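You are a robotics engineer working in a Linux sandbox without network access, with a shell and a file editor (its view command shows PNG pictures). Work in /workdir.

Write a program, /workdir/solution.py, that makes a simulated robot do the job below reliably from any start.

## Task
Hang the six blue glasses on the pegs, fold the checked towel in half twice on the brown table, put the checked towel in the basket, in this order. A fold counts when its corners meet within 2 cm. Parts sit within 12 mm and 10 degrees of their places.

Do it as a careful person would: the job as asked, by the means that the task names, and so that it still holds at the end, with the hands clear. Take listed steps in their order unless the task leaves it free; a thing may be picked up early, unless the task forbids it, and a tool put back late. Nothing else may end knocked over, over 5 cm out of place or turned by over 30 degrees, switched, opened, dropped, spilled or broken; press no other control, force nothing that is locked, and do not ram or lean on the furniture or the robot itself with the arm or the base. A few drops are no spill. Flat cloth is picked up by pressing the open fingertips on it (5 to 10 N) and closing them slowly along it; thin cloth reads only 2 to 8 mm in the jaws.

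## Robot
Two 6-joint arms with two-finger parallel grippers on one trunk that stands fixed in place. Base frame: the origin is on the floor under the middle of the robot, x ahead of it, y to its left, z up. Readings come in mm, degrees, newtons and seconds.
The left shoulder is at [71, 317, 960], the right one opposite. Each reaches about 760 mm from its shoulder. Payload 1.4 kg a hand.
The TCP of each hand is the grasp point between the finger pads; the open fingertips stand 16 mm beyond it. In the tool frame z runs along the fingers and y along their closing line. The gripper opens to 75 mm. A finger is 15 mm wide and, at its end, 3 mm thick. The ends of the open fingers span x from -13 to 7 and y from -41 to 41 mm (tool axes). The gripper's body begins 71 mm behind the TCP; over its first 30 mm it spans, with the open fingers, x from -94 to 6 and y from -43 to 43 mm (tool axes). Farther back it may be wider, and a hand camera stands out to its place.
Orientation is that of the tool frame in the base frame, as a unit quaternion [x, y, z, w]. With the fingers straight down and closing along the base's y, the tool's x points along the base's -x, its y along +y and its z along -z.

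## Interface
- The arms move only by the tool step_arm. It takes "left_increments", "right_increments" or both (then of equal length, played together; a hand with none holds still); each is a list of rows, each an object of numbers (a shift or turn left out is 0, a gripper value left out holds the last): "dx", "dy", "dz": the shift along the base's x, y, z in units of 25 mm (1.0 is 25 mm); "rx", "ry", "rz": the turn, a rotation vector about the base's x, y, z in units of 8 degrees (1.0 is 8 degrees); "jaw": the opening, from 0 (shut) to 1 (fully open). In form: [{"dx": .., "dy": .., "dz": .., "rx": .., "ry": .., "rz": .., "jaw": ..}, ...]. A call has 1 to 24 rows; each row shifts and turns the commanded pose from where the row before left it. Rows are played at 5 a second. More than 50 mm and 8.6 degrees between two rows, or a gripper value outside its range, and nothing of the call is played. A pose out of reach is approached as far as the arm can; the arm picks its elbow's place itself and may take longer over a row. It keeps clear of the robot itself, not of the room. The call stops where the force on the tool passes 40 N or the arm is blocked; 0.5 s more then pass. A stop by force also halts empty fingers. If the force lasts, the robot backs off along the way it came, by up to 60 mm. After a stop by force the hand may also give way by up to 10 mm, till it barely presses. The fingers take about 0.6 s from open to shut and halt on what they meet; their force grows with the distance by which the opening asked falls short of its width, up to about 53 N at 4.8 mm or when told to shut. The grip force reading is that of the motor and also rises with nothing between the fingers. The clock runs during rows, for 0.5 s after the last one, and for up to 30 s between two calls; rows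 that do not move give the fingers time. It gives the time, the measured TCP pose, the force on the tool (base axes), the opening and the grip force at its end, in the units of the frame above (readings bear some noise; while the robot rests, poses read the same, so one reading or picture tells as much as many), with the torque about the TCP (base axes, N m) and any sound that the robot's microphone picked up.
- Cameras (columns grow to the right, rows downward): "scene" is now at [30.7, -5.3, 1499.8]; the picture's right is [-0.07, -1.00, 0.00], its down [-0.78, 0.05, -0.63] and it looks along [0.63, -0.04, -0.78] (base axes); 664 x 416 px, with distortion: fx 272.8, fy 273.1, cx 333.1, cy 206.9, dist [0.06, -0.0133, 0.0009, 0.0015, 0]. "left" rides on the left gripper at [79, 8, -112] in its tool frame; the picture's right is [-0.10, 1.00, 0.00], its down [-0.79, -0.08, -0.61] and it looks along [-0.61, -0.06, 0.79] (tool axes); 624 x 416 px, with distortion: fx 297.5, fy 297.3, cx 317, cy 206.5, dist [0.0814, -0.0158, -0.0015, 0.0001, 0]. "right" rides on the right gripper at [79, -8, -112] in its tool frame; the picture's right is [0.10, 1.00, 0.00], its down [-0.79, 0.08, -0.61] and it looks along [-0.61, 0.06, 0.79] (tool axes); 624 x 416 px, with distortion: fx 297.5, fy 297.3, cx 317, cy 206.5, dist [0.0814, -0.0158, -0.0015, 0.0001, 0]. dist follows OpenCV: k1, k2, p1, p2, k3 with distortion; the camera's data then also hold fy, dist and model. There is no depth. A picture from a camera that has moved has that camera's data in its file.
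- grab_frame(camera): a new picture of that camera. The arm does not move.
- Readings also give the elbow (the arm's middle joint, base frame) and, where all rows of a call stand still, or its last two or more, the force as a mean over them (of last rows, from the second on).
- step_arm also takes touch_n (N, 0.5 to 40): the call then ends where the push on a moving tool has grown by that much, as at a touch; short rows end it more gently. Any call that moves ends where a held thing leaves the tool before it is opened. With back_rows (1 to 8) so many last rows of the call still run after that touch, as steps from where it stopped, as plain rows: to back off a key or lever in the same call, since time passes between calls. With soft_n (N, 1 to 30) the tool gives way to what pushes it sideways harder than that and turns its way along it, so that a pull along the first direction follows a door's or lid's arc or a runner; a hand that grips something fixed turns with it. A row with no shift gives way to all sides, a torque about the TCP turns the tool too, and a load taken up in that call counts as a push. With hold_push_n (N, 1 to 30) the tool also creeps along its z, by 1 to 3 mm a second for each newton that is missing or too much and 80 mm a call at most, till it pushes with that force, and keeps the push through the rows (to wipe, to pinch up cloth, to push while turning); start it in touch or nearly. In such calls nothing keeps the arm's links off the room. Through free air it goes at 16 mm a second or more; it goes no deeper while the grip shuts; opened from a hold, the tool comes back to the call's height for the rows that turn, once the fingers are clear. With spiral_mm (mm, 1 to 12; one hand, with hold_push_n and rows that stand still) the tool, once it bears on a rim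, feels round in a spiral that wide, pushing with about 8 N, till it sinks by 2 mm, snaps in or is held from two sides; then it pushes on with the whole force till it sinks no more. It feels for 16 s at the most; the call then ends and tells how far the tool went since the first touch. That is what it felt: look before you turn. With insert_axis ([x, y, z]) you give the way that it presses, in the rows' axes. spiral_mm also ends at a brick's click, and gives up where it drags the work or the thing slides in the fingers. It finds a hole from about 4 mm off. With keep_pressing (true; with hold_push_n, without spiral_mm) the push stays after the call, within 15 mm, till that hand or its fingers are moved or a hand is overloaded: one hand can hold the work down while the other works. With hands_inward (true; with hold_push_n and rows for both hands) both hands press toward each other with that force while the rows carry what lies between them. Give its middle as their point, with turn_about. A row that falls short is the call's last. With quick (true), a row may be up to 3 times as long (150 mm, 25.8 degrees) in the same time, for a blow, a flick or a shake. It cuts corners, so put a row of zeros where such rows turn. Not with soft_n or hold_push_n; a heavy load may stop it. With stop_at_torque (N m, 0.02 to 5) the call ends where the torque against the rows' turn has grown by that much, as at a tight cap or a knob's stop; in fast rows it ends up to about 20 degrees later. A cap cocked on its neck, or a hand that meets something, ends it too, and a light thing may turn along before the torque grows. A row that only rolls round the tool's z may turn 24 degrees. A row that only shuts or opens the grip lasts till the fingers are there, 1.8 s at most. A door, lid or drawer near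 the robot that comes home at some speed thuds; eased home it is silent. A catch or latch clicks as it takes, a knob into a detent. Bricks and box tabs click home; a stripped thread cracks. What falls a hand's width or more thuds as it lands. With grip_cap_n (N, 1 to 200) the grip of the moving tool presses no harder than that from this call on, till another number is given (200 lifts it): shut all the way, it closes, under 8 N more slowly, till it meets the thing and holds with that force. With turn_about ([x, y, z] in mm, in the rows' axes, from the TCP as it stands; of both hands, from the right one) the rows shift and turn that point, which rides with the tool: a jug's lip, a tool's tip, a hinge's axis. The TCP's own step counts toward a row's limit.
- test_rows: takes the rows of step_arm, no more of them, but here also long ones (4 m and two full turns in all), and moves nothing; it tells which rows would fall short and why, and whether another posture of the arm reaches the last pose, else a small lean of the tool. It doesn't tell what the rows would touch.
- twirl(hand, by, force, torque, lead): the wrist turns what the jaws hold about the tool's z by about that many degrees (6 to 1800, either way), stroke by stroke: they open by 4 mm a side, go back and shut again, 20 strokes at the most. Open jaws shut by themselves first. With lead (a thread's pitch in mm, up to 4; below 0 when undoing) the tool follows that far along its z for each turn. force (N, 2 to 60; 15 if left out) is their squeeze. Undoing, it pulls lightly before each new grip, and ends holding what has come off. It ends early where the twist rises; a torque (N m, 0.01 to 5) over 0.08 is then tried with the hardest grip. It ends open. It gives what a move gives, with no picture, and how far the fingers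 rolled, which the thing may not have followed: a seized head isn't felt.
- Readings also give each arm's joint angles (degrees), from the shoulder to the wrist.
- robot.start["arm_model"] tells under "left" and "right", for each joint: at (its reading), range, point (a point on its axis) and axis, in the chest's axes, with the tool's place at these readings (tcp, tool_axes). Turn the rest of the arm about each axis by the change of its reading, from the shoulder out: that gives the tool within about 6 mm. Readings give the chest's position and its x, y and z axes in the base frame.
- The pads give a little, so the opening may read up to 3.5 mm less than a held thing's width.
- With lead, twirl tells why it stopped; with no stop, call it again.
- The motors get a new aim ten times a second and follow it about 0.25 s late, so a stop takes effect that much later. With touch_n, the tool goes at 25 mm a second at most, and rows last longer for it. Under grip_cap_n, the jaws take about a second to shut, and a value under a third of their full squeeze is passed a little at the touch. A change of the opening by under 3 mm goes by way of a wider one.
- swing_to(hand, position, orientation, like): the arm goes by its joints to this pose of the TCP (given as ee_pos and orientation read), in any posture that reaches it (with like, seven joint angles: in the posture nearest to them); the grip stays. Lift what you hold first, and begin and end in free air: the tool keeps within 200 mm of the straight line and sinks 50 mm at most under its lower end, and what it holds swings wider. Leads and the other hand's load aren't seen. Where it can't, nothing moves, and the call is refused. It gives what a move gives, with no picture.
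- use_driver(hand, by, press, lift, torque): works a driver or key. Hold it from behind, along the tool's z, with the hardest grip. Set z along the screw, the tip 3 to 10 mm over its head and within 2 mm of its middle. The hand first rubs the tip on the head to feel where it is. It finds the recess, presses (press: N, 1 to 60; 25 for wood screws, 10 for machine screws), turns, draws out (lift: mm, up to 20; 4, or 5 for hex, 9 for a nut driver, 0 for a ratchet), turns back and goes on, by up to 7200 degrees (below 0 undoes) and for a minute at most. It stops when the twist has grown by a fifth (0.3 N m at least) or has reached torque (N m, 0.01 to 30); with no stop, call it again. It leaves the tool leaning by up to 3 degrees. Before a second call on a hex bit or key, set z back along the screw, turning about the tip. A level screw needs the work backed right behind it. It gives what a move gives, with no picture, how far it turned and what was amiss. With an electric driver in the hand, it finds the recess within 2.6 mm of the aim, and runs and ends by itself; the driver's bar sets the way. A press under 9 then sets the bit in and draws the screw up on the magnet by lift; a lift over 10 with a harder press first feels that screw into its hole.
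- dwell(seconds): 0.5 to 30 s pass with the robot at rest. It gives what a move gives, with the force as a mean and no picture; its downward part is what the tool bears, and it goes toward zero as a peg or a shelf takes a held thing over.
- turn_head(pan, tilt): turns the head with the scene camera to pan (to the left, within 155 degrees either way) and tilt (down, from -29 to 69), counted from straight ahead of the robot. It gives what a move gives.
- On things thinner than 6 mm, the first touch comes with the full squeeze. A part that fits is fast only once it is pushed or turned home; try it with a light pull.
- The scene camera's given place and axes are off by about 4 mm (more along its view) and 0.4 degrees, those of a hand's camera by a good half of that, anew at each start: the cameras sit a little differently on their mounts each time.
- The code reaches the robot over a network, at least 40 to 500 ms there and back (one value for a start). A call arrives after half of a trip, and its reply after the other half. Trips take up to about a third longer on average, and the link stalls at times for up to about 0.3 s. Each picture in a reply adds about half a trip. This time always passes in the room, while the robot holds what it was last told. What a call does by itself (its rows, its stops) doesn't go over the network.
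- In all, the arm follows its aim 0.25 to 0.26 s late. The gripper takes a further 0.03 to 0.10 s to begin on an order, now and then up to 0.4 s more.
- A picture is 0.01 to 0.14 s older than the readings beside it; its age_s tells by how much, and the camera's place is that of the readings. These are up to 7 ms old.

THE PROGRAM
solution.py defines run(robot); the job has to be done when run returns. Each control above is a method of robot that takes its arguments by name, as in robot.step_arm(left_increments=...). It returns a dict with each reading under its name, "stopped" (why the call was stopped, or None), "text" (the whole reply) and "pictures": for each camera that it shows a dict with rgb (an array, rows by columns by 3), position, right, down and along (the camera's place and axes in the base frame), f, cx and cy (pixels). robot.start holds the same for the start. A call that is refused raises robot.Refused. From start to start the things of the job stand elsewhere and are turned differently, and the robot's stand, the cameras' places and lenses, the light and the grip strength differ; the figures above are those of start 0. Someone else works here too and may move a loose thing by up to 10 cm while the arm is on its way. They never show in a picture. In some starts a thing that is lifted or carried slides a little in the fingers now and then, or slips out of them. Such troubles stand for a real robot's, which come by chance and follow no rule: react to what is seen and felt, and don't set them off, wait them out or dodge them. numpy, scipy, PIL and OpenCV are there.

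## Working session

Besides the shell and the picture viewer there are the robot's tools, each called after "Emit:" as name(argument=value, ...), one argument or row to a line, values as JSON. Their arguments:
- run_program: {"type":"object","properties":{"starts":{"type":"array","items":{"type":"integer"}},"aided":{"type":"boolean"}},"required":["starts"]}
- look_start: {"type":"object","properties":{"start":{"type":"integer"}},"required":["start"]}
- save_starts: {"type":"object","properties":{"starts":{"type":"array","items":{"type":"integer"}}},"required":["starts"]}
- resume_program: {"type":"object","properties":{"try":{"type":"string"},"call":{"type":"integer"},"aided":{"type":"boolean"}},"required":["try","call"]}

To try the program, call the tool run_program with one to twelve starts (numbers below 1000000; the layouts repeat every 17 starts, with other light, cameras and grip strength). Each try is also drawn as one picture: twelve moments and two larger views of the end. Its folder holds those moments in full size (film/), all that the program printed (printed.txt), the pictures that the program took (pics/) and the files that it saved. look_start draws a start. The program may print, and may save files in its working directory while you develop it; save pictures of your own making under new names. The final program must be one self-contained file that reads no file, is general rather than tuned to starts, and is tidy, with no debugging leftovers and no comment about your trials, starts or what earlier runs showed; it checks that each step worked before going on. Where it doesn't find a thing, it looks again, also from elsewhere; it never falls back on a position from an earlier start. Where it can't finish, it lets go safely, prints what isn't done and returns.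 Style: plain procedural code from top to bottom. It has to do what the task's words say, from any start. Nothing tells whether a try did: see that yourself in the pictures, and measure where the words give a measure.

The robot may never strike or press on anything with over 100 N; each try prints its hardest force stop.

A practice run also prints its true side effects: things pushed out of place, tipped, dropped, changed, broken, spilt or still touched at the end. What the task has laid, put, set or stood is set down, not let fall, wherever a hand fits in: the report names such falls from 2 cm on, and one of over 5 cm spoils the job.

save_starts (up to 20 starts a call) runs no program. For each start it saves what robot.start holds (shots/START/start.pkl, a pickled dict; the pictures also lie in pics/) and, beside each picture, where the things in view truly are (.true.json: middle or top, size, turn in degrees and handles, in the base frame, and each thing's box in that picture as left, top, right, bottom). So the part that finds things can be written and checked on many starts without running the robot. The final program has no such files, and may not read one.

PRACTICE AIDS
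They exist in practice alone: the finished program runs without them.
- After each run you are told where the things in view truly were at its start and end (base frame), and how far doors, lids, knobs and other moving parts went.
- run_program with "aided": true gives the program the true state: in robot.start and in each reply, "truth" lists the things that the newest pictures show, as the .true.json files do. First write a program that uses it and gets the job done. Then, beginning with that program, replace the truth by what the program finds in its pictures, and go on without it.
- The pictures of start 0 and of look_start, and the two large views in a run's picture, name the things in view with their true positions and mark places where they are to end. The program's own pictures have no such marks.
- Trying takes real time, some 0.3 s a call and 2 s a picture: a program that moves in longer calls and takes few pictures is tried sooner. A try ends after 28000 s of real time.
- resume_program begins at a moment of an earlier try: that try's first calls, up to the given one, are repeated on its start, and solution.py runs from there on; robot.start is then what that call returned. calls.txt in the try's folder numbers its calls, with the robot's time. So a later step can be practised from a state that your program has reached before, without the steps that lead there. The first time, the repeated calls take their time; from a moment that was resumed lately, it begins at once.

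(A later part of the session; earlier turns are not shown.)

```bash
cd /workdir/dev; cat parts/p5_towel_hold.py
```

```text
# ---------------------------------------------------------------- taking hold of the towel

PRESS = 7.0                                     # newtons on the fingertips while they pinch
THICK = (0, 7, 15)                              # of the towel, folded so many times
OPENING = 40.0                                  # of the fingers before a pinch
FINGER_MIDDLE = np.array([-6.0, 0.0, 0.0])      # middle of the fingers' ends, from the fingertips


def see_towel():
    """The towel in a new picture of the scene camera, with the hands out of the way."""
    park()
    view = look("scene")
    choose_site(view)
    return towel_map(view, on_site(150, -70), 450, 1.5, THICK[bot.folds])


def finger_room(pose, opening, tray=False):
    """The gap between a hand and the hung glasses, the basket's wall, the table and, if asked, the tray."""
    posts = [(*foot[:2], 28, PLATE + 95) for foot in pegs(bot.stands[-1])]
    posts += [(x, y, 3, z) for x, y, z in rim(bot.basket, BASKET, TABLE + BASKET[2])]
    posts += [(x, y, 4, z) for x, y, z in rim(bot.tray, TRAY, TABLE + TRAY[2]) if tray]
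    return hand_gap(pose, opening, posts)


def finger_pose(point, z, R):
    return at(point, z) - R @ FINGER_MIDDLE * (1, 1, 0), R


def backed(pose):
    return pose[0] - 90 * pose[1][:, 2], pose[1]


def can_pinch(hand, point, R, opening):
    pose = finger_pose(point, TABLE, R)
    return reaches(hand, pose) and reaches(hand, backed(pose)) and finger_room(pose, opening) > 0


def pinch_ways(hand, point, closing, opening=OPENING, askew=90):
    """Ways to pinch at point, as (cost, axes); the jaws should close along the given line."""
    ways = []
    for angle in range(0, 360, 15):
        azimuth = heading(closing) - 90 + angle
        yaw = wrap(azimuth - bearing(hand, point))
        if abs(yaw) > 112 or abs(wrap(angle, 180)) > askew:
            continue
        for tilts in ((0, 5, 10, 15, -8, -15), (22, 30), (38, 45, 50)):
            tilt = next((tilt for tilt in tilts if can_pinch(hand, point, tool(azimuth, tilt), opening)), None)
            if tilt is not None:
                cost = (wrap(angle, 180) / 50) ** 2 + (tilt / 45) ** 2 + (yaw / 130) ** 2
                ways.append((cost, tool(azimuth, tilt)))
    return sorted(ways, key=lambda way: way[0])


def pairs_of_poses(points, ways):
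    """Poses of both hands at their points that keep the arms clear of each other, cheapest first."""
    for two in sorted(itertools.product(*ways.values()), key=lambda two: two[0][0] + two[1][0])[:150]:
        poses = {hand: finger_pose(points[hand], TABLE, R) for hand, (_, R) in zip(ways, two)}
        if clearance(poses) > 22 and clearance({hand: backed(pose) for hand, pose in poses.items()}) > 20:
            yield poses


def move_through(*stages, **options):
    travel({hand: [stage[hand] for stage in stages] for hand in stages[0]}, **options)


def lifted(poses, by):
    return {hand: raised(pose, by) for hand, pose in poses.items()}


def aims(hands):
    return {hand: bot.arm[hand].aim for hand in hands}


def come_over(poses, jaws, rest=0):
    routes = {}
    for hand, pose in poses.items():
        p, R = backed(pose)
        routes[hand] = [leaned(hand, at(p, 890), R) if bot.arm[hand].aim[0][2] > 920 else (p, R), (p, R)]
    travel(routes, step=44, jaws=jaws, rest=rest)


def hover_over(poses, opening=OPENING, half=130):
    """Bring the open hands over their poses on the table, and look."""
    come_over(poses, {hand: opening for hand in poses}, rest=2)
    return {hand: towel_map(look(hand), p[:2], half, 1.0, THICK[bot.folds]) for hand, (p, R) in poses.items()}


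def slide_jaws(shifts, opening, press, rows=8):
    """Open or close the fingers while the hands shift along the table."""
    shares = np.r_[np.arange(1, rows + 1) / rows, 1]
    paths = {}
    for hand, (p, R) in aims(shifts).items():
        paths[hand] = [(p + at(shifts[hand], 0) * share, R @ turn([0, 0, 0.1 * (row % 2)]))
                       for row, share in enumerate(shares)]
    follow(paths, push={hand: -UP * press for hand in shifts},
           jaws={hand: np.clip(width(hand) + (opening - width(hand)) * shares, 0, FULL_JAW) for hand in shifts})


def bear_down(poses, press):
    move_through(lifted(poses, 45), lifted(poses, 16), step=20, rest=2)
    settle(poses, within=3.5, tries=1)
    move_through(poses, step=6)
    follow({hand: [pose] * 3 for hand, pose in poses.items()}, push={hand: -UP * press for hand in poses})


def pinch(poses, shifts=None, press=PRESS):
    """Press the open fingertips on the cloth, close them slowly and lift it a little."""
    bear_down(poses, press)
    slide_jaws(shifts or {hand: np.zeros(2) for hand in poses}, 0, press)
    follow({hand: [raised(pose, by) for by in (0, 0, 3, 8, 16, 24, 24)] for hand, pose in aims(poses).items()})
    dbg("PINCH", {hand: width(hand) for hand in poses})  #DBG
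    if not all(map(holds, poses)):
        raise Miss("the fingers did not catch the towel")


def holds(hand):
    return 0.5 < width(hand) < 25


def withdraw(hands):
    """Take the open fingers up off the cloth."""
    move_through(lifted(aims(hands), 36), {hand: leaned(hand, *raised(pose, 90)) for hand, pose in aims(hands).items()},
                 step=18)


def let_go(hands, opening=40):
    set_jaws({hand: opening for hand in hands}, rows=4)
    withdraw(hands)


def abreast(out, height, span, axes):
    """Poses of the hands side by side, span apart, over the site; no nearer than the arms can fold."""
    for more in (0, 20, 40, 60, 80):
        poses = {hand: leaned(hand, *finger_pose(on_site(out + more, SIDES[hand] * span / 2), TABLE + height, R))
                 for hand, R in axes.items()}
        if out + more > 40 or all(reaches(hand, pose) for hand, pose in poses.items()):
            break
    return poses


def make_room():
    """Where the towel would not fit between tray and basket, ease the empty tray aside by a finger's width or two."""
    view = look("scene")
    bot.edge = find_edge(view)
    choose_site(view)
    by, aside = min(50 - sum(bot.site.gaps), 28), toward(wrap(bot.tray[2], 180) + 90)
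    start = bot.tray[:2] - aside * (TRAY[1] + 28)
    ways = pinch_ways("left", start, toward(bot.tray[2]), 70, 0)
    if by > 12 and ways:
        pose = finger_pose(start, TABLE + 3, ways[0][1])
        dbg("PUSH TRAY", by, heading(pose[1][:, 1]) - 90)  #DBG
        come_over({"left": pose}, {"left": 70})
        go("left", raised(pose, 20), step=20, rest=1)
        go("left", pose, (pose[0] + at(aside, 0) * (by + 20), pose[1]), step=6, rest=1)
        go("left", pose, raised(pose, 40), step=15)


# ---------------------------------------------------------------- spreading the towel

RUN_UP = 75.0                   # how far a towel is dragged while it is laid out, which rolls out tucked hems
HANG, HANG_OUT = 385.0, 50.0    # how high and how far out on the site the towel hangs freely


def place_near(towel, point, across, aside):
    """Where to pinch near a point of the outline; the fingers close across the edge, or along a narrow tip."""
    place = SimpleNamespace(depth=7, on_hem=True, edge=point, inward=across, square=False)
    for tip in tips(towel):
        if dist(tip.at, point) < 14 and abs(tip.angle - 90) < 20 and tip.blunt < 10:
            place.inward, hem = sorted(tip.edges, key=lambda edge: -edge @ across)
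            if place.inward @ across > 0.8 and hem @ aside < 0:
                place.at, place.square = tip.at + 30 * place.inward + 17 * hem, tip.blunt < 6 and tip.stray < 1.2
                return place
    near = towel.mask & (np.linalg.norm(towel.grid - point, axis=2) < 55)
    inward = unit(towel.grid[near].mean(0) - point)
    angle = 360 * near.sum() * towel.cell ** 2 / (np.pi * 55 ** 2)
    place.at = point + inward * np.interp(angle, (90, 150), (34, 26))
    place.inward = across if angle > 70 and inward @ across > 0.5 else inward
    return place


def edge_pairs(towel):
    """The ends of the towel's straightest edges. The edge that trailed when it was laid is a hem, and comes first."""
    frame, line = frame_of(towel), outline(towel)[0]
    lengthwise = abs(frame.along @ bot.site.out) > 0.85 and frame.long > 315 and frame.filled > 0.83
    angles = np.arange(-180, 180, 3)
    depths = toward(bot.site.yaw + angles).T @ line.T
    merits = np.exp((depths.min(1)[:, None] - depths) / 25).sum(1)
    merits *= np.maximum(1 - ((np.abs(angles) - 90 * lengthwise) / 100) ** 2, 0.1)
    best = np.flatnonzero(merits == ndi.maximum_filter1d(merits, 17, mode="wrap"))
    smooth = line[[all(dist(point, hold) > 85 for hold in bot.bunched) for point in line]]
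    for angle in angles[best[np.argsort(-merits[best])]]:
        across, along = toward(bot.site.yaw + angle), toward(bot.site.yaw + angle + 90)
        for points in (smooth, line) if len(smooth) else (line,):
            a, b = (points[(points @ (side * along - across)).argmax()] for side in (1, -1))
            if dist(a, b) > 185:
                yield [place_near(towel, a, across, along), place_near(towel, b, across, -along)]
                break


def outer_places(towel):
    """The tips and the outermost places of the outline."""
    line = outline(towel)[0]
    found = [(tip.at, tip.inward, tip.angle < 100) for tip in tips(towel)]
    for angle in heading(frame_of(towel).along) + np.array([0, 180, 45, 135, 225, 315, 90, 270]):
        point = line[(line @ toward(angle)).argmax()]
        if all(dist(point, other[0]) > 25 for other in found):
            found.append((point, -toward(angle), False))
    return [SimpleNamespace(at=point + inward * (36 if pointed else 16), inward=inward, on_hem=False, edge=point,
                            square=False, depth=4 if pointed else -2) for point, inward, pointed in found]


def outer_pairs(towel):
    pairs = [pair for pair in itertools.combinations(outer_places(towel), 2) if dist(pair[0].at, pair[1].at) > 120]
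    return sorted(pairs, key=lambda pair: -dist(pair[0].edge, pair[1].edge))[:5]


def pinch_shifts(places, poses):
    """How the hands shift while they pinch a hem, so that the part of it between them stays put."""
    shifts = {}
    for hand, (_, R) in poses.items():
        closing, toward_other = unit(R[:2, 1]), unit(sum(place.at - places[hand].at for place in places.values()))
        shifts[hand] = closing * (closing @ toward_other) * OPENING / 2 * places[hand].on_hem
    return shifts


def plan_lift(poses, on_hem):
    """Stages that take both hands from the table to hang side by side, and the axes they carry with."""
    def feasible(stage):
        return clearance(stage) > 18 and all(reaches(hand, pose) and finger_room(pose, 0) > 6 for hand, pose in stage.items())

    a, b = (poses[hand][0] for hand in HANDS)
    span, swing = max(dist(a, b) - 8, 0 if on_hem else 185), wrap(bot.site.yaw + 90 - heading(a - b))
    start, end = (a + b) / 2, at(on_site(HANG_OUT), TABLE + HANG)
    twists = {hand: np.clip(bearing(hand, p) + wrap(heading(R[:, 1]) - 90 - bearing(hand, p)) + swing - bot.site.yaw, -90, 90)
              for hand, (p, R) in poses.items()}
    for kept, lean in itertools.product((1, 0.5, 0), (0, 14, 28)):
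        axes = {hand: turn(at(bot.site.out, 0) * -SIDES[hand] * lean) @ tool(bot.site.yaw + twists[hand] * kept, 0)
                for hand in HANDS}
        if not all(feasible(abreast(*place, span, axes)) for place in ((-RUN_UP, SHORT), (SHORT - 30, 25))):
            continue
        for rises in ((0.12, 0.35, 0.6, 0.8, 1), (0.07, 0.1, 0.2, 0.5, 1)):
            stages = []
            for share, rise in zip((0, 0.25, 0.5, 0.75, 1), rises):
                middle = start + (end - start) * (share, share, rise)
                half = at(toward(heading(a - b) + swing * share), 0) * span / 2
                stages.append({hand: leaned(hand, middle + SIDES[hand] * half, blend(poses[hand], (end, axes[hand]), share)[1])
                               for hand in HANDS})
            if all(map(feasible, stages)):
                dbg("lift: span", span, "swing", swing, "twists", np.round(list(twists.values())), "kept", kept, "lean", lean)  #DBG
                return stages, axes
    return None


def choose_pair(towel):
    """Two places to lift the towel by, the hands' poses there and the way up; None if no pair will do."""
    pairs = (list(edge_pairs(towel))[:4] if frame_of(towel).area > 0.3 else []) + outer_pairs(towel)
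    for _, pair in enumerate(pairs[bot.misses // 2:]):
        pair = sorted(pair, key=lambda place: -place.at[1])
        for places in [pair, pair[::-1]] if pair[0].at[1] - pair[1].at[1] < 90 else [pair]:
            places = dict(zip(HANDS, places))
            ways = {hand: pinch_ways(hand, place.at, place.inward)[:18] for hand, place in places.items()}
            for poses in itertools.islice(pairs_of_poses({hand: place.at for hand, place in places.items()}, ways), 4):
                shifts = pinch_shifts(places, poses)
                shut = {hand: (p + at(shifts[hand], 0), R) for hand, (p, R) in poses.items()}
                plan = clearance(shut) > 16 and plan_lift(shut, pair[0].on_hem)
                if plan:
                    dbg("chosen", _)  #DBG
                    return places, poses, plan
    return None


def choose_one(towel):
    """One place to lift the towel by, and the pose of a hand there."""
    for place in bot.dice.permutation(outer_places(towel)):
        for hand in HANDS if place.at[1] > 0 else HANDS[::-1]:
            for _, R in pinch_ways(hand, place.at, place.inward):
                return {hand: place}, {hand: finger_pose(place.at, TABLE, R)}, None
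    raise Trouble("the towel is out of reach")


def pinch_middle(towel, place, closing):
    """Where to put the fingers, near the chosen place, so that both bear on the cloth."""
    cloth = towel.mask | (towel.unknown & ((towel.grid - place.at) @ place.inward > 5))
    depth = (ndi.distance_transform_edt(cloth) - ndi.distance_transform_edt(~cloth)) * towel.cell
    middles = plan_grid(place.at, 40, 2.0).reshape(-1, 2)
    offsets = middles - place.at
    cost = np.linalg.norm(offsets, axis=1) + 0.6 * offsets @ place.inward
    for side, edge in itertools.product((-1, 1), (-5, 5)):
        fingers = middles + side * closing * (OPENING / 2 + 2) + edge * np.array([closing[1], -closing[0]])
        cost += 2 * np.maximum(place.depth - on_map(towel, depth, fingers), 0) + 2 * np.maximum(bot.edge + 14 - fingers[:, 0], 0)
    dbg("middle", place.at, middles[cost.argmin()] - place.at, "cost", cost.min())  #DBG
    if cost.min() > 90:
        raise Miss("the towel is not where it was")
    return middles[cost.argmin()]


def take_hold(places, poses):
    """Pinch the chosen places, after a look from close by."""
    for hand, towel in hover_over(poses).items():
        R = poses[hand][1]
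        poses[hand] = finger_pose(pinch_middle(towel, places[hand], unit(R[:2, 1])), TABLE, R)
        dbg("TRY", hand, "askew", wrap(heading(R[:, 1]) - heading(places[hand].inward), 180), "tilt", np.degrees(np.arccos(min(1, -R[2, 2]))))  #DBG
    pinch(poses, pinch_shifts(places, poses))


def stretch(span, axes):
    """Part the hands till the towel between them is taut. Gives their span."""
    first = span
    while span < 440 and all(map(holds, HANDS)):
        gap = dist(*(pose[0] for pose in aims(HANDS).values())) - dist(where("left")[0], where("right")[0])
        dbg("stretch", span, gap)  #DBG
        if gap > 11:
            return max(span - gap - 6, first - 10)
        span += 28
        move_through(abreast(HANG_OUT, HANG, span, axes), step=10, rest=2)
    return first


def hanging_length(span, axes):
    """Let the end of the hanging towel down on the table, and see how much of it comes to lie there."""
    out, height = HANG_OUT + 175, 210
    move_through(abreast(out, height, span, axes), step=30, rest=2)
    line = outline(towel_map(look("scene"), on_site(150), 300, 2.0))[0]
    if not len(line):
        raise Miss("the towel is not to be seen")
    length = np.clip(height + out - ((line - bot.site.hem) @ bot.site.out).min(), 150, 400)
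    dbg("LENGTH", length)  #DBG
    move_through(abreast(HANG_OUT, length + 40, span, axes), step=36)
    return length


def lay_out(length, span, axes):
    """Lay the hanging towel out away from the robot and let it go. What finds no room piles up at the far end."""
    far = min(length - 5, min(bot.edge + 410, 660) - bot.site.hem[0])
    move_through(abreast(-RUN_UP, length + 25, span, axes), step=30, rest=2)
    move_through(abreast(0.3 * length + 45, 0.7 * length, span, axes),
                 abreast(far - 25, max(60, 1.05 * length + 80 - 1.15 * far), span, axes),
                 abreast(far, 22, span, axes), step=22, rest=1)
    bot.bunched = [p[:2] for p, _ in aims(axes).values()]
    let_go(axes)


def lay_out_by_one(hand):
    """Lay the towel out from side to side, toward the hand's own side."""
    p, R = bot.arm[hand].aim
    go(hand, leaned(hand, at(p, max(p[2], 900)), R), *[
        leaned(hand, at(on_site(out, SIDES[hand] * left), TABLE + height), tool(bot.site.yaw, 0))
        for out, left, height in ((40, -40, 390), (70, -130, 350), (110, 20, 200), (120, 165, 24))], step=26, rest=1)
    let_go([hand])


def recover():
    """After a miss: lay down what a hand still holds, and clear the table."""
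    try:
        carrying = [hand for hand in HANDS if holds(hand) and where(hand)[0][2] > TABLE + 60]
        for hand in carrying[:1]:
            other = HANDS[hand == "left"]
            set_jaws({other: OPENING})
            park([other])
            lay_out_by_one(hand)
    except Miss:
        pass
    try:
        set_jaws({hand: OPENING for hand in HANDS}, rows=5)
        withdraw([hand for hand in HANDS if where(hand)[0][2] < 860] or HANDS)
    except Miss:
        pass
    park()


def spread_once(towel, by_one):
    """Lift the towel by two places, or by one, and lay it out."""
    places, poses, plan = (not by_one and choose_pair(towel)) or choose_one(towel)
    take_hold(places, poses)
    bot.bunched = []
    if not plan:
        return lay_out_by_one(*poses)
    stages, axes = plan
    move_through(*stages, step=28, rest=2)
    span = stretch(dist(*(pose[0] for pose in stages[-1].values())), axes)
    by_corners = all(place.square for place in places.values()) and span > LONG - 60
    lay_out(SHORT - 22 if by_corners else hanging_length(span, axes), span, axes)


def stroke(hand, ends, across):
    """Hold the towel down with one hand, and stroke the pleats out along its hem with the other."""
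    other = HANDS[hand == "left"]
    outward = unit(ends[hand] - ends[other])
    start = ends[hand] - outward * min(115, dist(*ends.values()) - 190) + across * 26
    spots = {hand: start, other: start - outward * 165}
    ways = {side: pinch_ways(side, spots[side], outward, 0, 15 if side == hand else 90) for side in HANDS}
    poses = next(pairs_of_poses(spots, ways), None)
    if not poses:
        return
    p, R = poses[hand]
    path = [(p + at(outward, 0) * step, R) for step in np.arange(0, dist(start, ends[hand]) + 75, 12)]
    path = list(itertools.takewhile(lambda pose: reaches(hand, pose) and finger_room(pose, 0, tray=True) > 0, path))
    dbg("STROKE", hand, start, "length", 12 * len(path), "to go", dist(start, ends[hand]))  #DBG
    if len(path) > 4:
        come_over(poses, {side: 0 for side in HANDS})
        bear_down(poses, 4.0)
        follow({hand: path, other: [poses[other]] * len(path)}, push={hand: -UP * 4.0, other: -UP * 11.0})
        withdraw(HANDS)


def smooth_hem(towel):
    """Stroke out the ends of the near hem that are not clean corners. Tells whether any was."""
    pair = next(edge_pairs(towel), None)
    if not pair or frame_of(towel).area < 0.5:
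        return False
    ends = {hand: place.edge for hand, place in zip(HANDS, pair)}
    along, length = unit(ends["left"] - ends["right"]), dist(*ends.values())
    hands = [hand for hand, place in zip(HANDS, pair) if not place.square]
    if not hands and min(abs(length - LONG), abs(length - SHORT)) > 12:
        hands = HANDS
    if along @ bot.site.left < 0.8 or length < 250:
        return False
    for hand in hands:
        stroke(hand, ends, np.array([along[1], -along[0]]))
    return bool(hands)
```

```bash
cd /workdir/dev; cat parts/p6_fold.py parts/p7_basket.py parts/p9_run.py parts/z_dbg.py
```

```text
# ---------------------------------------------------------------- folding the towel

HEM_DEPTH = 17.0                # how far inside a hem the fingers pinch
HALF_WIDTH = 139.0              # of an evenly folded towel
SCOOP_OUTSIDE = 9.0             # how far outside an edge the gathering finger comes down


def open_ends(towel):
    """The ends of the towel if it lies open, with clean near corners; else None."""
    frame = frame_of(towel)
    dbg("frame", frame.long, frame.short, "area", frame.area, "filled", frame.filled, heading(frame.across))  #DBG
    if frame.area < 0.7 or abs(frame.long - LONG - 5) > 25 or frame.across[0] < 0.9:
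        return None
    try:
        ends = ends_of(towel, 195)
    except Miss:
        return None
    length = dist(ends["left"].corner, ends["right"].corner)
    dbg("open?", length, [(round(end.ear, 1), round(end.stray, 1), round(end.inward @ end.out, 2)) for end in ends.values()])  #DBG
    return ends if all(end.clean for end in ends.values()) and -12 < length - LONG < 20 else None


def lies_folded(towel, length, slack):
    """Whether the towel's outline is that of a folded one of this length."""
    frame = frame_of(towel)
    dbg("folded?", frame.long, frame.short, frame.filled)  #DBG
    return abs(frame.long - length - 4) < slack and -15 < frame.short - HALF_WIDTH - 4 < slack and frame.filled > 0.78


def on_end(end, out, inward):
    return end.corner + end.out * out + end.inward * inward


def roomiest_ways(hand, point, closing, opening):
    """The ways to put the fingers down at point that close most nearly along the given line."""
    for askew in (0, 15, 30):
        ways = pinch_ways(hand, point, closing, opening, askew)
        if ways:
            return ways
    raise Miss("there is no room for the hand")


def both_poses(spots, closing, opening):
    ways = {hand: roomiest_ways(hand, spots[hand], closing, opening) for hand in HANDS}
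    poses = next(pairs_of_poses(spots, ways), None)
    if not poses:
        raise Miss("there is no room for both hands")
    return poses


def look_at_ends(ends, depth=HALF_WIDTH):
    """Bring the cameras straight over the ends of the towel. Gives their maps, and the ends as they see them."""
    move_through({hand: leaned(hand, at(on_end(end, 42, 8), TABLE + 155), tool(heading(end.out), 0))
                  for hand, end in ends.items()}, step=44, rest=2, jaws={hand: FULL_JAW for hand in ends})
    maps = {hand: towel_map(look(hand), end.corner, 280, 1.0, THICK[bot.folds]) for hand, end in ends.items()}
    return maps, {hand: end_near(maps[hand], end, depth) for hand, end in ends.items()}


def margins(towel, end):
    """How far the stripes lie from the near edge and from the end of the outline."""
    return np.array([stripe(towel, end.corner, end.out, end.inward), stripe(towel, end.corner, end.inward, end.out)])


def fold_lengthwise(ends):
    """Lift the open towel by the middles of its ends, and lay it down doubled with the near half on top."""
    opening = dbg_pick("fold1 opening", 30, 40)  #DBG
    maps, ends = look_at_ends(ends, 195)
    dbg_top()  #DBG
    bot.margins = {hand: margins(maps[hand], end) for hand, end in ends.items()}
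    dbg("margins", bot.margins, "corners", dbg_corners(ends))  #DBG
    spots = {hand: on_end(end, SHORT / 2 - 4, HEM_DEPTH) for hand, end in ends.items()}
    poses = both_poses(spots, ends["left"].out + ends["right"].out, opening)
    for hand, towel in hover_over(poses, opening, 230).items():
        end = ends[hand]
        corner = crossing(edge_line(towel, on_end(end, 0, 70), -end.out, 55), (end.corner, end.out))
        dbg("again", hand, corner - end.corner)  #DBG
        poses[hand] = finger_pose(spots[hand] + corner - end.corner, TABLE, poses[hand][1])
    pinch(poses)
    span, drop = max(dist(*spots.values()), LONG - 2 * HEM_DEPTH) - 4, (SHORT - opening) / 2
    axes = {hand: turn([0, 0, bot.site.yaw - heading(end.out)]) @ poses[hand][1] for hand, end in ends.items()}

    def carry(*places, **options):
        move_through(*[abreast(out, height, span, axes) for out, height in places], **options)

    move_through(lifted(aims(HANDS), 50), abreast(SHORT / 2, drop + 45, span, axes), step=20, rest=1)
    carry((170, drop + 15), (130, 0.55 * drop), (10, 0.55 * drop), (-10, drop + 30), (-30, drop + 15), step=20, rest=2)
    carry((70, 0.62 * drop), (150, 32), (170, 12), step=14, rest=2)
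    let_go(HANDS, 30)


def ply_offsets(maps, ends):
    """At each end, how far the top ply's corner lies from the lower one's: outward from the robot, and to the left."""
    offsets, insets = {}, {}
    for hand, end in ends.items():
        spine = edge_line(maps[hand], on_end(end, HALF_WIDTH, 45), end.out, 35)
        far = crossing(spine, (end.corner, end.out))
        top = wrap(bot.margins[hand][0] + stripe(maps[hand], far, -end.out, end.inward) - HALF_WIDTH, CHECK)
        insets[hand] = wrap(margins(maps[hand], end) - bot.margins[hand], CHECK)
        wider = dist(far, end.corner) - HALF_WIDTH
        offsets[hand] = -2 * min(top + CHECK * np.array([-1, 0, 1]), key=lambda longer: abs(abs(longer) - wider))
        dbg("ply", hand, "top", top, "wider", wider, "insets", insets[hand], "ear", end.ear, "stray", end.stray)  #DBG
    return {hand: np.array([offsets[hand], insets["right"][1] - insets["left"][1]]) for hand in HANDS}


def true_up(ends):
    """Slide the top ply of the doubled towel till its corners lie on the lower ones. Gives the ends, or None."""
    for tries in range(4):
        maps, ends = look_at_ends(ends)
        offsets = ply_offsets(maps, ends)
        offsets = dbg_offsets(offsets, ends)  #DBG
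        worst = max(np.linalg.norm(offset) for offset in offsets.values())
        if worst > 50 or max(end.ear for end in ends.values()) > 25:
            return None
        if worst < 7 + 2.5 * tries:
            return ends
        spots, shifts = {}, {}
        for hand, end in ends.items():
            out, left = offsets[hand]
            spots[hand] = on_end(end, 26 + out if out > -4 else 80, 30)
            shifts[hand] = -out * end.out + left * SIDES[hand] * end.inward * 0.7
        press = dbg_pick("nudge", 5, 8)  #DBG
        poses = both_poses(spots, ends["left"].inward, 0)
        come_over(poses, {hand: 0 for hand in HANDS})
        bear_down(poses, press)
        slide_jaws(shifts, 0, press)
        move_through(lifted(aims(HANDS), 36), step=18)
    return None


def scoop(hand, end, inset, opening):
    """Take all plies of an end: one finger pins them, the other gathers them up from outside.

    Gives the tool's axes and the end as it lay."""
    depth = opening / 2 - SCOOP_OUTSIDE
    R = roomiest_ways(hand, on_end(end, inset, depth), end.inward, opening)[0][1]
    towel = hover_over({hand: finger_pose(on_end(end, min(inset, 35), depth), TABLE, R)}, opening, 230)[hand]
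    end = end_near(towel, end, HALF_WIDTH)
    dbg("scoop", hand, "az", heading(R[:, 1]) - 90, "tilt", np.degrees(np.arccos(min(1, -R[2, 2]))), dbg_corners({hand: end}))  #DBG
    inward = unit(R[:2, 1]) * np.sign(R[:2, 1] @ end.inward)
    roll, press = dbg_pick("roll", 2, 4, 6), dbg_pick("press", 9, 15)
    pose = finger_pose(on_end(end, inset, depth), TABLE, turn(np.cross(at(inward, 0), UP) * roll) @ R)
    pinch({hand: pose}, {hand: inward * opening / 2}, press)
    look(hand)  #DBG
    if width(hand) > 5.5:
        lay_end_down(hand, on_end(end, inset, opening - SCOOP_OUTSIDE), -inward, 14, R)
        raise Miss("the plies jammed in the fingers")
    return R, end


def carried(hand, point, height, R):
    return leaned(hand, *finger_pose(point, TABLE + height, R))


def lay_end_down(hand, point, outward, height, R, sweep=50):
    """Let go of an end that stands up between the fingers, and sweep it down flat."""
    go(hand, carried(hand, point, height + 14, R), step=12, rest=2)
    settle([hand], within=3, tries=1)
    go(hand, carried(hand, point, height, R), step=6, rest=1)
    dbg("lay", point, outward, height); look(hand)  #DBG
    set_jaws({hand: 22}, rows=4)
    look(hand)  #DBG
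    go(hand, carried(hand, point + outward * sweep, height, R), step=6, rest=1)
    withdraw([hand])


def fold_across(ends):
    """Take the left end of the doubled towel, draw the towel clear of the basket, and lay that end on the right one."""
    opening, inset = dbg_pick("fold2 opening", 44, 52), dbg_pick("inset", 45, 65)
    height = dbg_pick("release", 16, 24)  #DBG
    park(["right"])
    R, source = scoop("left", ends["left"], inset, opening)
    hold = opening - SCOOP_OUTSIDE
    start, target = on_end(source, inset, hold), ends["right"]
    gap = np.linalg.norm(rim(bot.basket, BASKET, 0)[:, :2] - on_end(target, inset, 0), axis=1).min()
    pull = np.clip(max(90 - gap, -130 - target.corner[1]), 15, 130)
    while pull > 15 and finger_room(carried("left", start - source.inward * pull, 50, R), 0) < 12:
        pull -= 10
    pull = DBG.force.get("pull", pull)  #DBG
    start = start - source.inward * pull
    dbg("pull", pull, "gap", gap)  #DBG
    go("left", carried("left", start, 45, R), step=10, rest=1)
    target.corner = target.corner + target.inward * (pull + 5)
    target = look_at_ends({"right": target})[1]["right"]
    dbg("target", dbg_corners({"right": target}))  #DBG
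    park(["right"])
    R = turn([0, 0, heading(target.out) - heading(source.out)]) @ R
    goal = on_end(target, inset, hold + 12)
    go("left", *[carried("left", start + (goal - start) * share, height, R)
                 for share, height in ((0.22, 75), (0.5, 125), (0.8, 85))], step=15)
    lay_end_down("left", goal, -target.inward, height, R)


# ---------------------------------------------------------------- putting the towel in the basket

FLOOR = 4.0                     # of the basket, above the table


def check_corners(towel):
    """Look at the open end of the towel from close by."""
    maps, ends = look_at_ends({"right": ends_of(towel, HALF_WIDTH)["right"]})
    end = ends["right"]
    far = crossing(edge_line(maps["right"], on_end(end, HALF_WIDTH, 45), end.out, 35), (end.corner, end.out))
    dbg("PAD width", dist(far, end.corner), "margins", margins(maps["right"], end), "ear", end.ear, "stray", end.stray, dbg_corners(ends))  #DBG
    dbg_side_look(end)  #DBG
    return end


def in_basket(towel):
    inside = (frame_of(towel).corners - bot.basket[:2]) @ np.c_[toward(bot.basket[2]), toward(bot.basket[2] + 90)]
    return bool((np.abs(inside) < np.add(BASKET[:2], 5)).all())


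def put_in_basket(end):
    """Take the folded towel by its open end, so that the corners stay together, and lay it in the basket."""
    opening, inset, how = 52.0, dbg_pick("basket inset", 40, 60), dbg_pick("basket", "drag", "drag", "hang")
    R, end = scoop("right", end, inset, opening)
    hold = opening - SCOOP_OUTSIDE
    start, tail = on_end(end, inset, hold), LONG / 2 - hold
    if how == "hang":
        go("right", carried("right", start + end.inward * 20, 85, R), carried("right", start + end.inward * 60, tail + 85, R), step=18, rest=1)
    else:
        go("right", carried("right", start - end.inward * 25, 60, R), step=14, rest=1)
    bot.basket = find_basket(look("scene"))
    way, out = toward(bot.basket[2] - 90), toward(bot.basket[2])
    R = turn([0, 0, heading(-way) - heading(end.inward)]) @ R
    wall = bot.basket[:2] - way * 126 + out * (inset - HALF_WIDTH / 2)
    goal = wall + way * (tail + 22)
    if how == "hang":
        route = ((40, tail + 85), (35, tail + 25), (0.5 * tail + 20, 0.72 * tail))
    else:
        route = ((-35, 85), (40, 85), (110, 55))
    go("right", *[carried("right", wall + way * along, height, R) for along, height in route], step=16)
    look("right")  #DBG
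    lay_end_down("right", goal, way, FLOOR + dbg_pick("basket release", 16, 24), R, 42)


# ---------------------------------------------------------------- the job

STEPS = 60                      # of work on the towel, at the most


def spread_step(towel):
    """Bring the towel nearer to lying open: stroke its hem, or lift it and lay it out anew."""
    stroked, bot.stroked = bot.stroked, True
    if stroked or not smooth_hem(towel):
        bot.rounds += 1
        spread_once(towel, by_one=bot.rounds % 6 == 0)
        bot.stroked = False


def towel_step():
    """Look at the towel, and take the step that its state asks for. Tells whether all is done."""
    towel = see_towel()
    score(f"state{bot.folds}")  #DBG
    if bot.folds == 0:
        ends = bot.misses < 3 and open_ends(towel)
        if ends:
            fold_lengthwise(ends)
            bot.folds, bot.rounds = 1, 0
        else:
            spread_step(towel)
    elif bot.folds == 1:
        ends = bot.misses < 3 and lies_folded(towel, LONG, 45) and true_up(ends_of(towel, HALF_WIDTH))
        if ends:
            dbg_mark(f"strip{DBG.calls}")  #DBG
            fold_across(ends)
        bot.folds = 2 if ends else 0
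    else:
        end = bot.misses < 3 and lies_folded(towel, LONG / 2, 45) and check_corners(towel)
        if end and in_basket(towel):
            return True
        if end:
            put_in_basket(end)
        else:
            bot.folds = 0
    return False


def fold_and_stow():
    bot.folds, bot.misses, bot.rounds, bot.stroked = 0, 0, 0, True
    bot.bunched, bot.dice = [], np.random.default_rng(0)
    bot.dice = np.random.default_rng(int(abs(bot.arm["left"].errors.sum()) * 1e6))  #DBG
    make_room()
    for _ in range(STEPS):
        if dbg_late(): raise Trouble("late")  #DBG
        try:
            if towel_step():
                dbg("DONE", bot.now["clock"]); bot.folds = 0; continue  #DBG
                return
            bot.misses = 0
        except Miss as miss:
            dbg("MISS", miss)  #DBG
            bot.misses += 1
            recover()
        except Exception: dbg_crash(); bot.misses += 1; recover()  #DBG
    raise Trouble("the towel does not lie neatly folded in the basket")


def run(robot):
    connect(robot)
    left_to_do = ["hanging the glasses", "folding the towel and putting it in the basket"]
    try:
        survey()
        hang_glasses()
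        left_to_do.pop(0)
        park()
        dbg_mark("glasses")  #DBG
        fold_and_stow()
        park()
    except (Trouble, Miss, robot.Refused) as trouble:
        dbg("TROUBLE", repr(trouble))  #DBG
        print(f"Not done: {'; '.join(left_to_do)} ({trouble}).")

# ---- development only
import time, pickle
np.set_printoptions(precision=1, suppress=True, linewidth=200)
DBG=SimpleNamespace(log=[],t0=time.time(),calls=0,file=None,truth={},echo=False,pics=0)
def dbg(*a):
    s=' '.join(str(np.round(x,2) if isinstance(x,float) else x) for x in a)
    if DBG.echo: print(s)
    if DBG.file: DBG.file.write(s+'\n'); DBG.file.flush()
def dbg_call(targets):
    r=bot.now
    extra=[l[:150] for l in r['text'].split('\n') if 'reach' in l or 'sound' in l or 'heard' in l or 'thud' in l or 'clear' in l]
    s=f"   [{DBG.calls}] t={r['clock']} real={time.time()-DBG.t0:.0f} {r['stopped'] or ''} {' '.join(extra)}"
    for h in targets:
        p,R=where(h); a=bot.arm[h]
        s+=f" {h[0]}:{p} off{p-a.aim[0]} rot{turn_between(a.aim[1],R)} held{a.sent+DROOP-joints(h)} F{r[h+'_contact_force']} w{r[h+'_width']}/{r[h+'_finger_force']}"
    dbg(s)
def truth(name): return DBG.truth.get(name)
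def dbg_save(name,img): cv2.imwrite(f'dbg_{DBG.calls:03d}_{name}.png',img)
class Proxy:
    def __init__(s,r):
        s.r=r; s.start=r.start; s.Refused=r.Refused; s.keep('start',{},r.start)
    def keep(s,name,kw,r):
        gl=[t for t in r.get('truth') or [] if t['name']=='blue glass']
        for t in r.get('truth') or []: DBG.truth[t['name']]=t
        if gl: DBG.truth['glasses']=gl
        rec={k:v for k,v in r.items() if k not in('pictures','text')}
        rec['pictures']={c:dict(p,rgb=cv2.imencode('.png',p['rgb'])[1]) for c,p in (r.get('pictures') or {}).items()}
        cal={h:(a.errors.copy(),a.side.copy(),a.sent.copy(),a.goal.copy()) for h,a in bot.arm.items()} if hasattr(bot,'arm') else None
        DBG.log.append(dict(call=DBG.calls,name=name,kw=kw,r=rec,cal=cal,head=getattr(bot,'head_error',None)))
    def __getattr__(s,name):
        def f(**kw):
            r=getattr(s.r,name)(**kw); DBG.calls+=1; s.keep(name,kw,r)
            if name=='grab_frame':
                t=[t for t in r.get('truth') or [] if t['name']=='checked towel']
                dbg(f"   [{DBG.calls}] look {kw['camera']}",*([np.array(t[0]['own_corners']).astype(int).tolist(),t[0]['lies_open'],t[0]['top_z']] if t else []))
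            return r
        return f
def dbg_mark(name,**extra):
    keep={k:v for k,v in vars(bot).items() if k not in('robot','views','first_scene')}
    pickle.dump((DBG.calls,keep,DBG.truth,extra),open(f'mark_{name}.pkl','wb')); dbg('MARK',name,'call',DBG.calls)
def dbg_resume(robot,run,name):
    DBG.calls,keep,DBG.truth,extra=pickle.load(open(f'/workdir/runs/{run}/mark_{name}.pkl','rb'))
    vars(bot).update(keep); bot.robot=robot; return extra
def dbg_restore(robot,run,call):
    dbg_resume(robot,run,'glasses'); DBG.calls=call
    e=[e for e in pickle.load(open(f'/workdir/runs/{run}/log.pkl','rb')) if e['call']<=call]
    bot.now=[x['r'] for x in e if 'clock' in x['r']][-1]
    for h,a in bot.arm.items():
        a.errors,a.side,a.sent,a.goal=e[-1]['cal'][h]; a.aim=forward(h,a.goal)[:2]; a.push=np.zeros(3)
_run=run
def run(robot):
    DBG.file=open('log.txt','w'); DBG.t0=time.time()
    try: _run(Proxy(robot))
    except Exception as e:
        import traceback; dbg('CRASH',traceback.format_exc()); print('CRASH',repr(e)[:100])
    finally:
        dbg('END real',time.time()-DBG.t0); pickle.dump(DBG.log,open('log.pkl','wb'))
DBG.force={}
def dbg_pick(name,*options):
    x=DBG.force.get(name,options[bot.dice.integers(len(options))]); dbg('VARIANT',name,x); return x
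def true_corners():
    t=truth('checked towel'); return np.array(t['own_corners']) if t else None
def dbg_corners(ends):
    c=true_corners()
    if c is None: return ''
    out={}
    for h,e in ends.items():
        d=(c[:,:2]-e.corner)@np.c_[e.out,e.inward]; out[h]=[np.round(x).astype(int).tolist() for x in d if np.linalg.norm(x)<60]
    return out
def dbg_top():
    c=true_corners()
    if c is not None: bot.top_ply=list(np.argsort(c[:,0])[:2])
def dbg_offsets(seen,ends):
    c=true_corners()
    if c is None or not hasattr(bot,'top_ply'): dbg('OFFSETS',seen); return seen
    top=sorted(c[bot.top_ply,:2],key=lambda p:-p[1]); low=sorted(np.delete(c,bot.top_ply,0)[:,:2],key=lambda p:-p[1])
    true={h:(a-b)@np.c_[ends[h].out,-SIDES[h]*ends[h].inward] for h,a,b in zip(HANDS,top,low)}
    dbg('OFFSETS',seen,'true',true); return true if DBG.cheat else seen
DBG.cheat=True; DBG.limit=3900
def dbg_late(): return time.time()-DBG.t0>DBG.limit
def dbg_side_look(end):
    h='right'
    if dist(end.corner,bot.basket[:2])>170:
        go(h,leaned(h,at(on_end(end,35,8),TABLE+75),tool(heading(end.out),0)),step=30,rest=2); look(h)
def score(label):
    c=true_corners()
    if c is None: return dbg('SCORE',label,'t',bot.now['clock'])
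    t=truth('checked towel'); pairs=list(itertools.combinations(c,2))
    dbg('SCORE',label,'t',bot.now['clock'],'xy',round(max(dist(a[:2],b[:2]) for a,b in pairs)),'xyz',round(max(dist(a,b) for a,b in pairs)),'rel',(c-[*c[:,:2].mean(0).round(),750]).astype(int).tolist(),'open',t['lies_open'],'top',t['top_z'])
def dbg_crash():
    import traceback; dbg('CRASH',traceback.format_exc())
```

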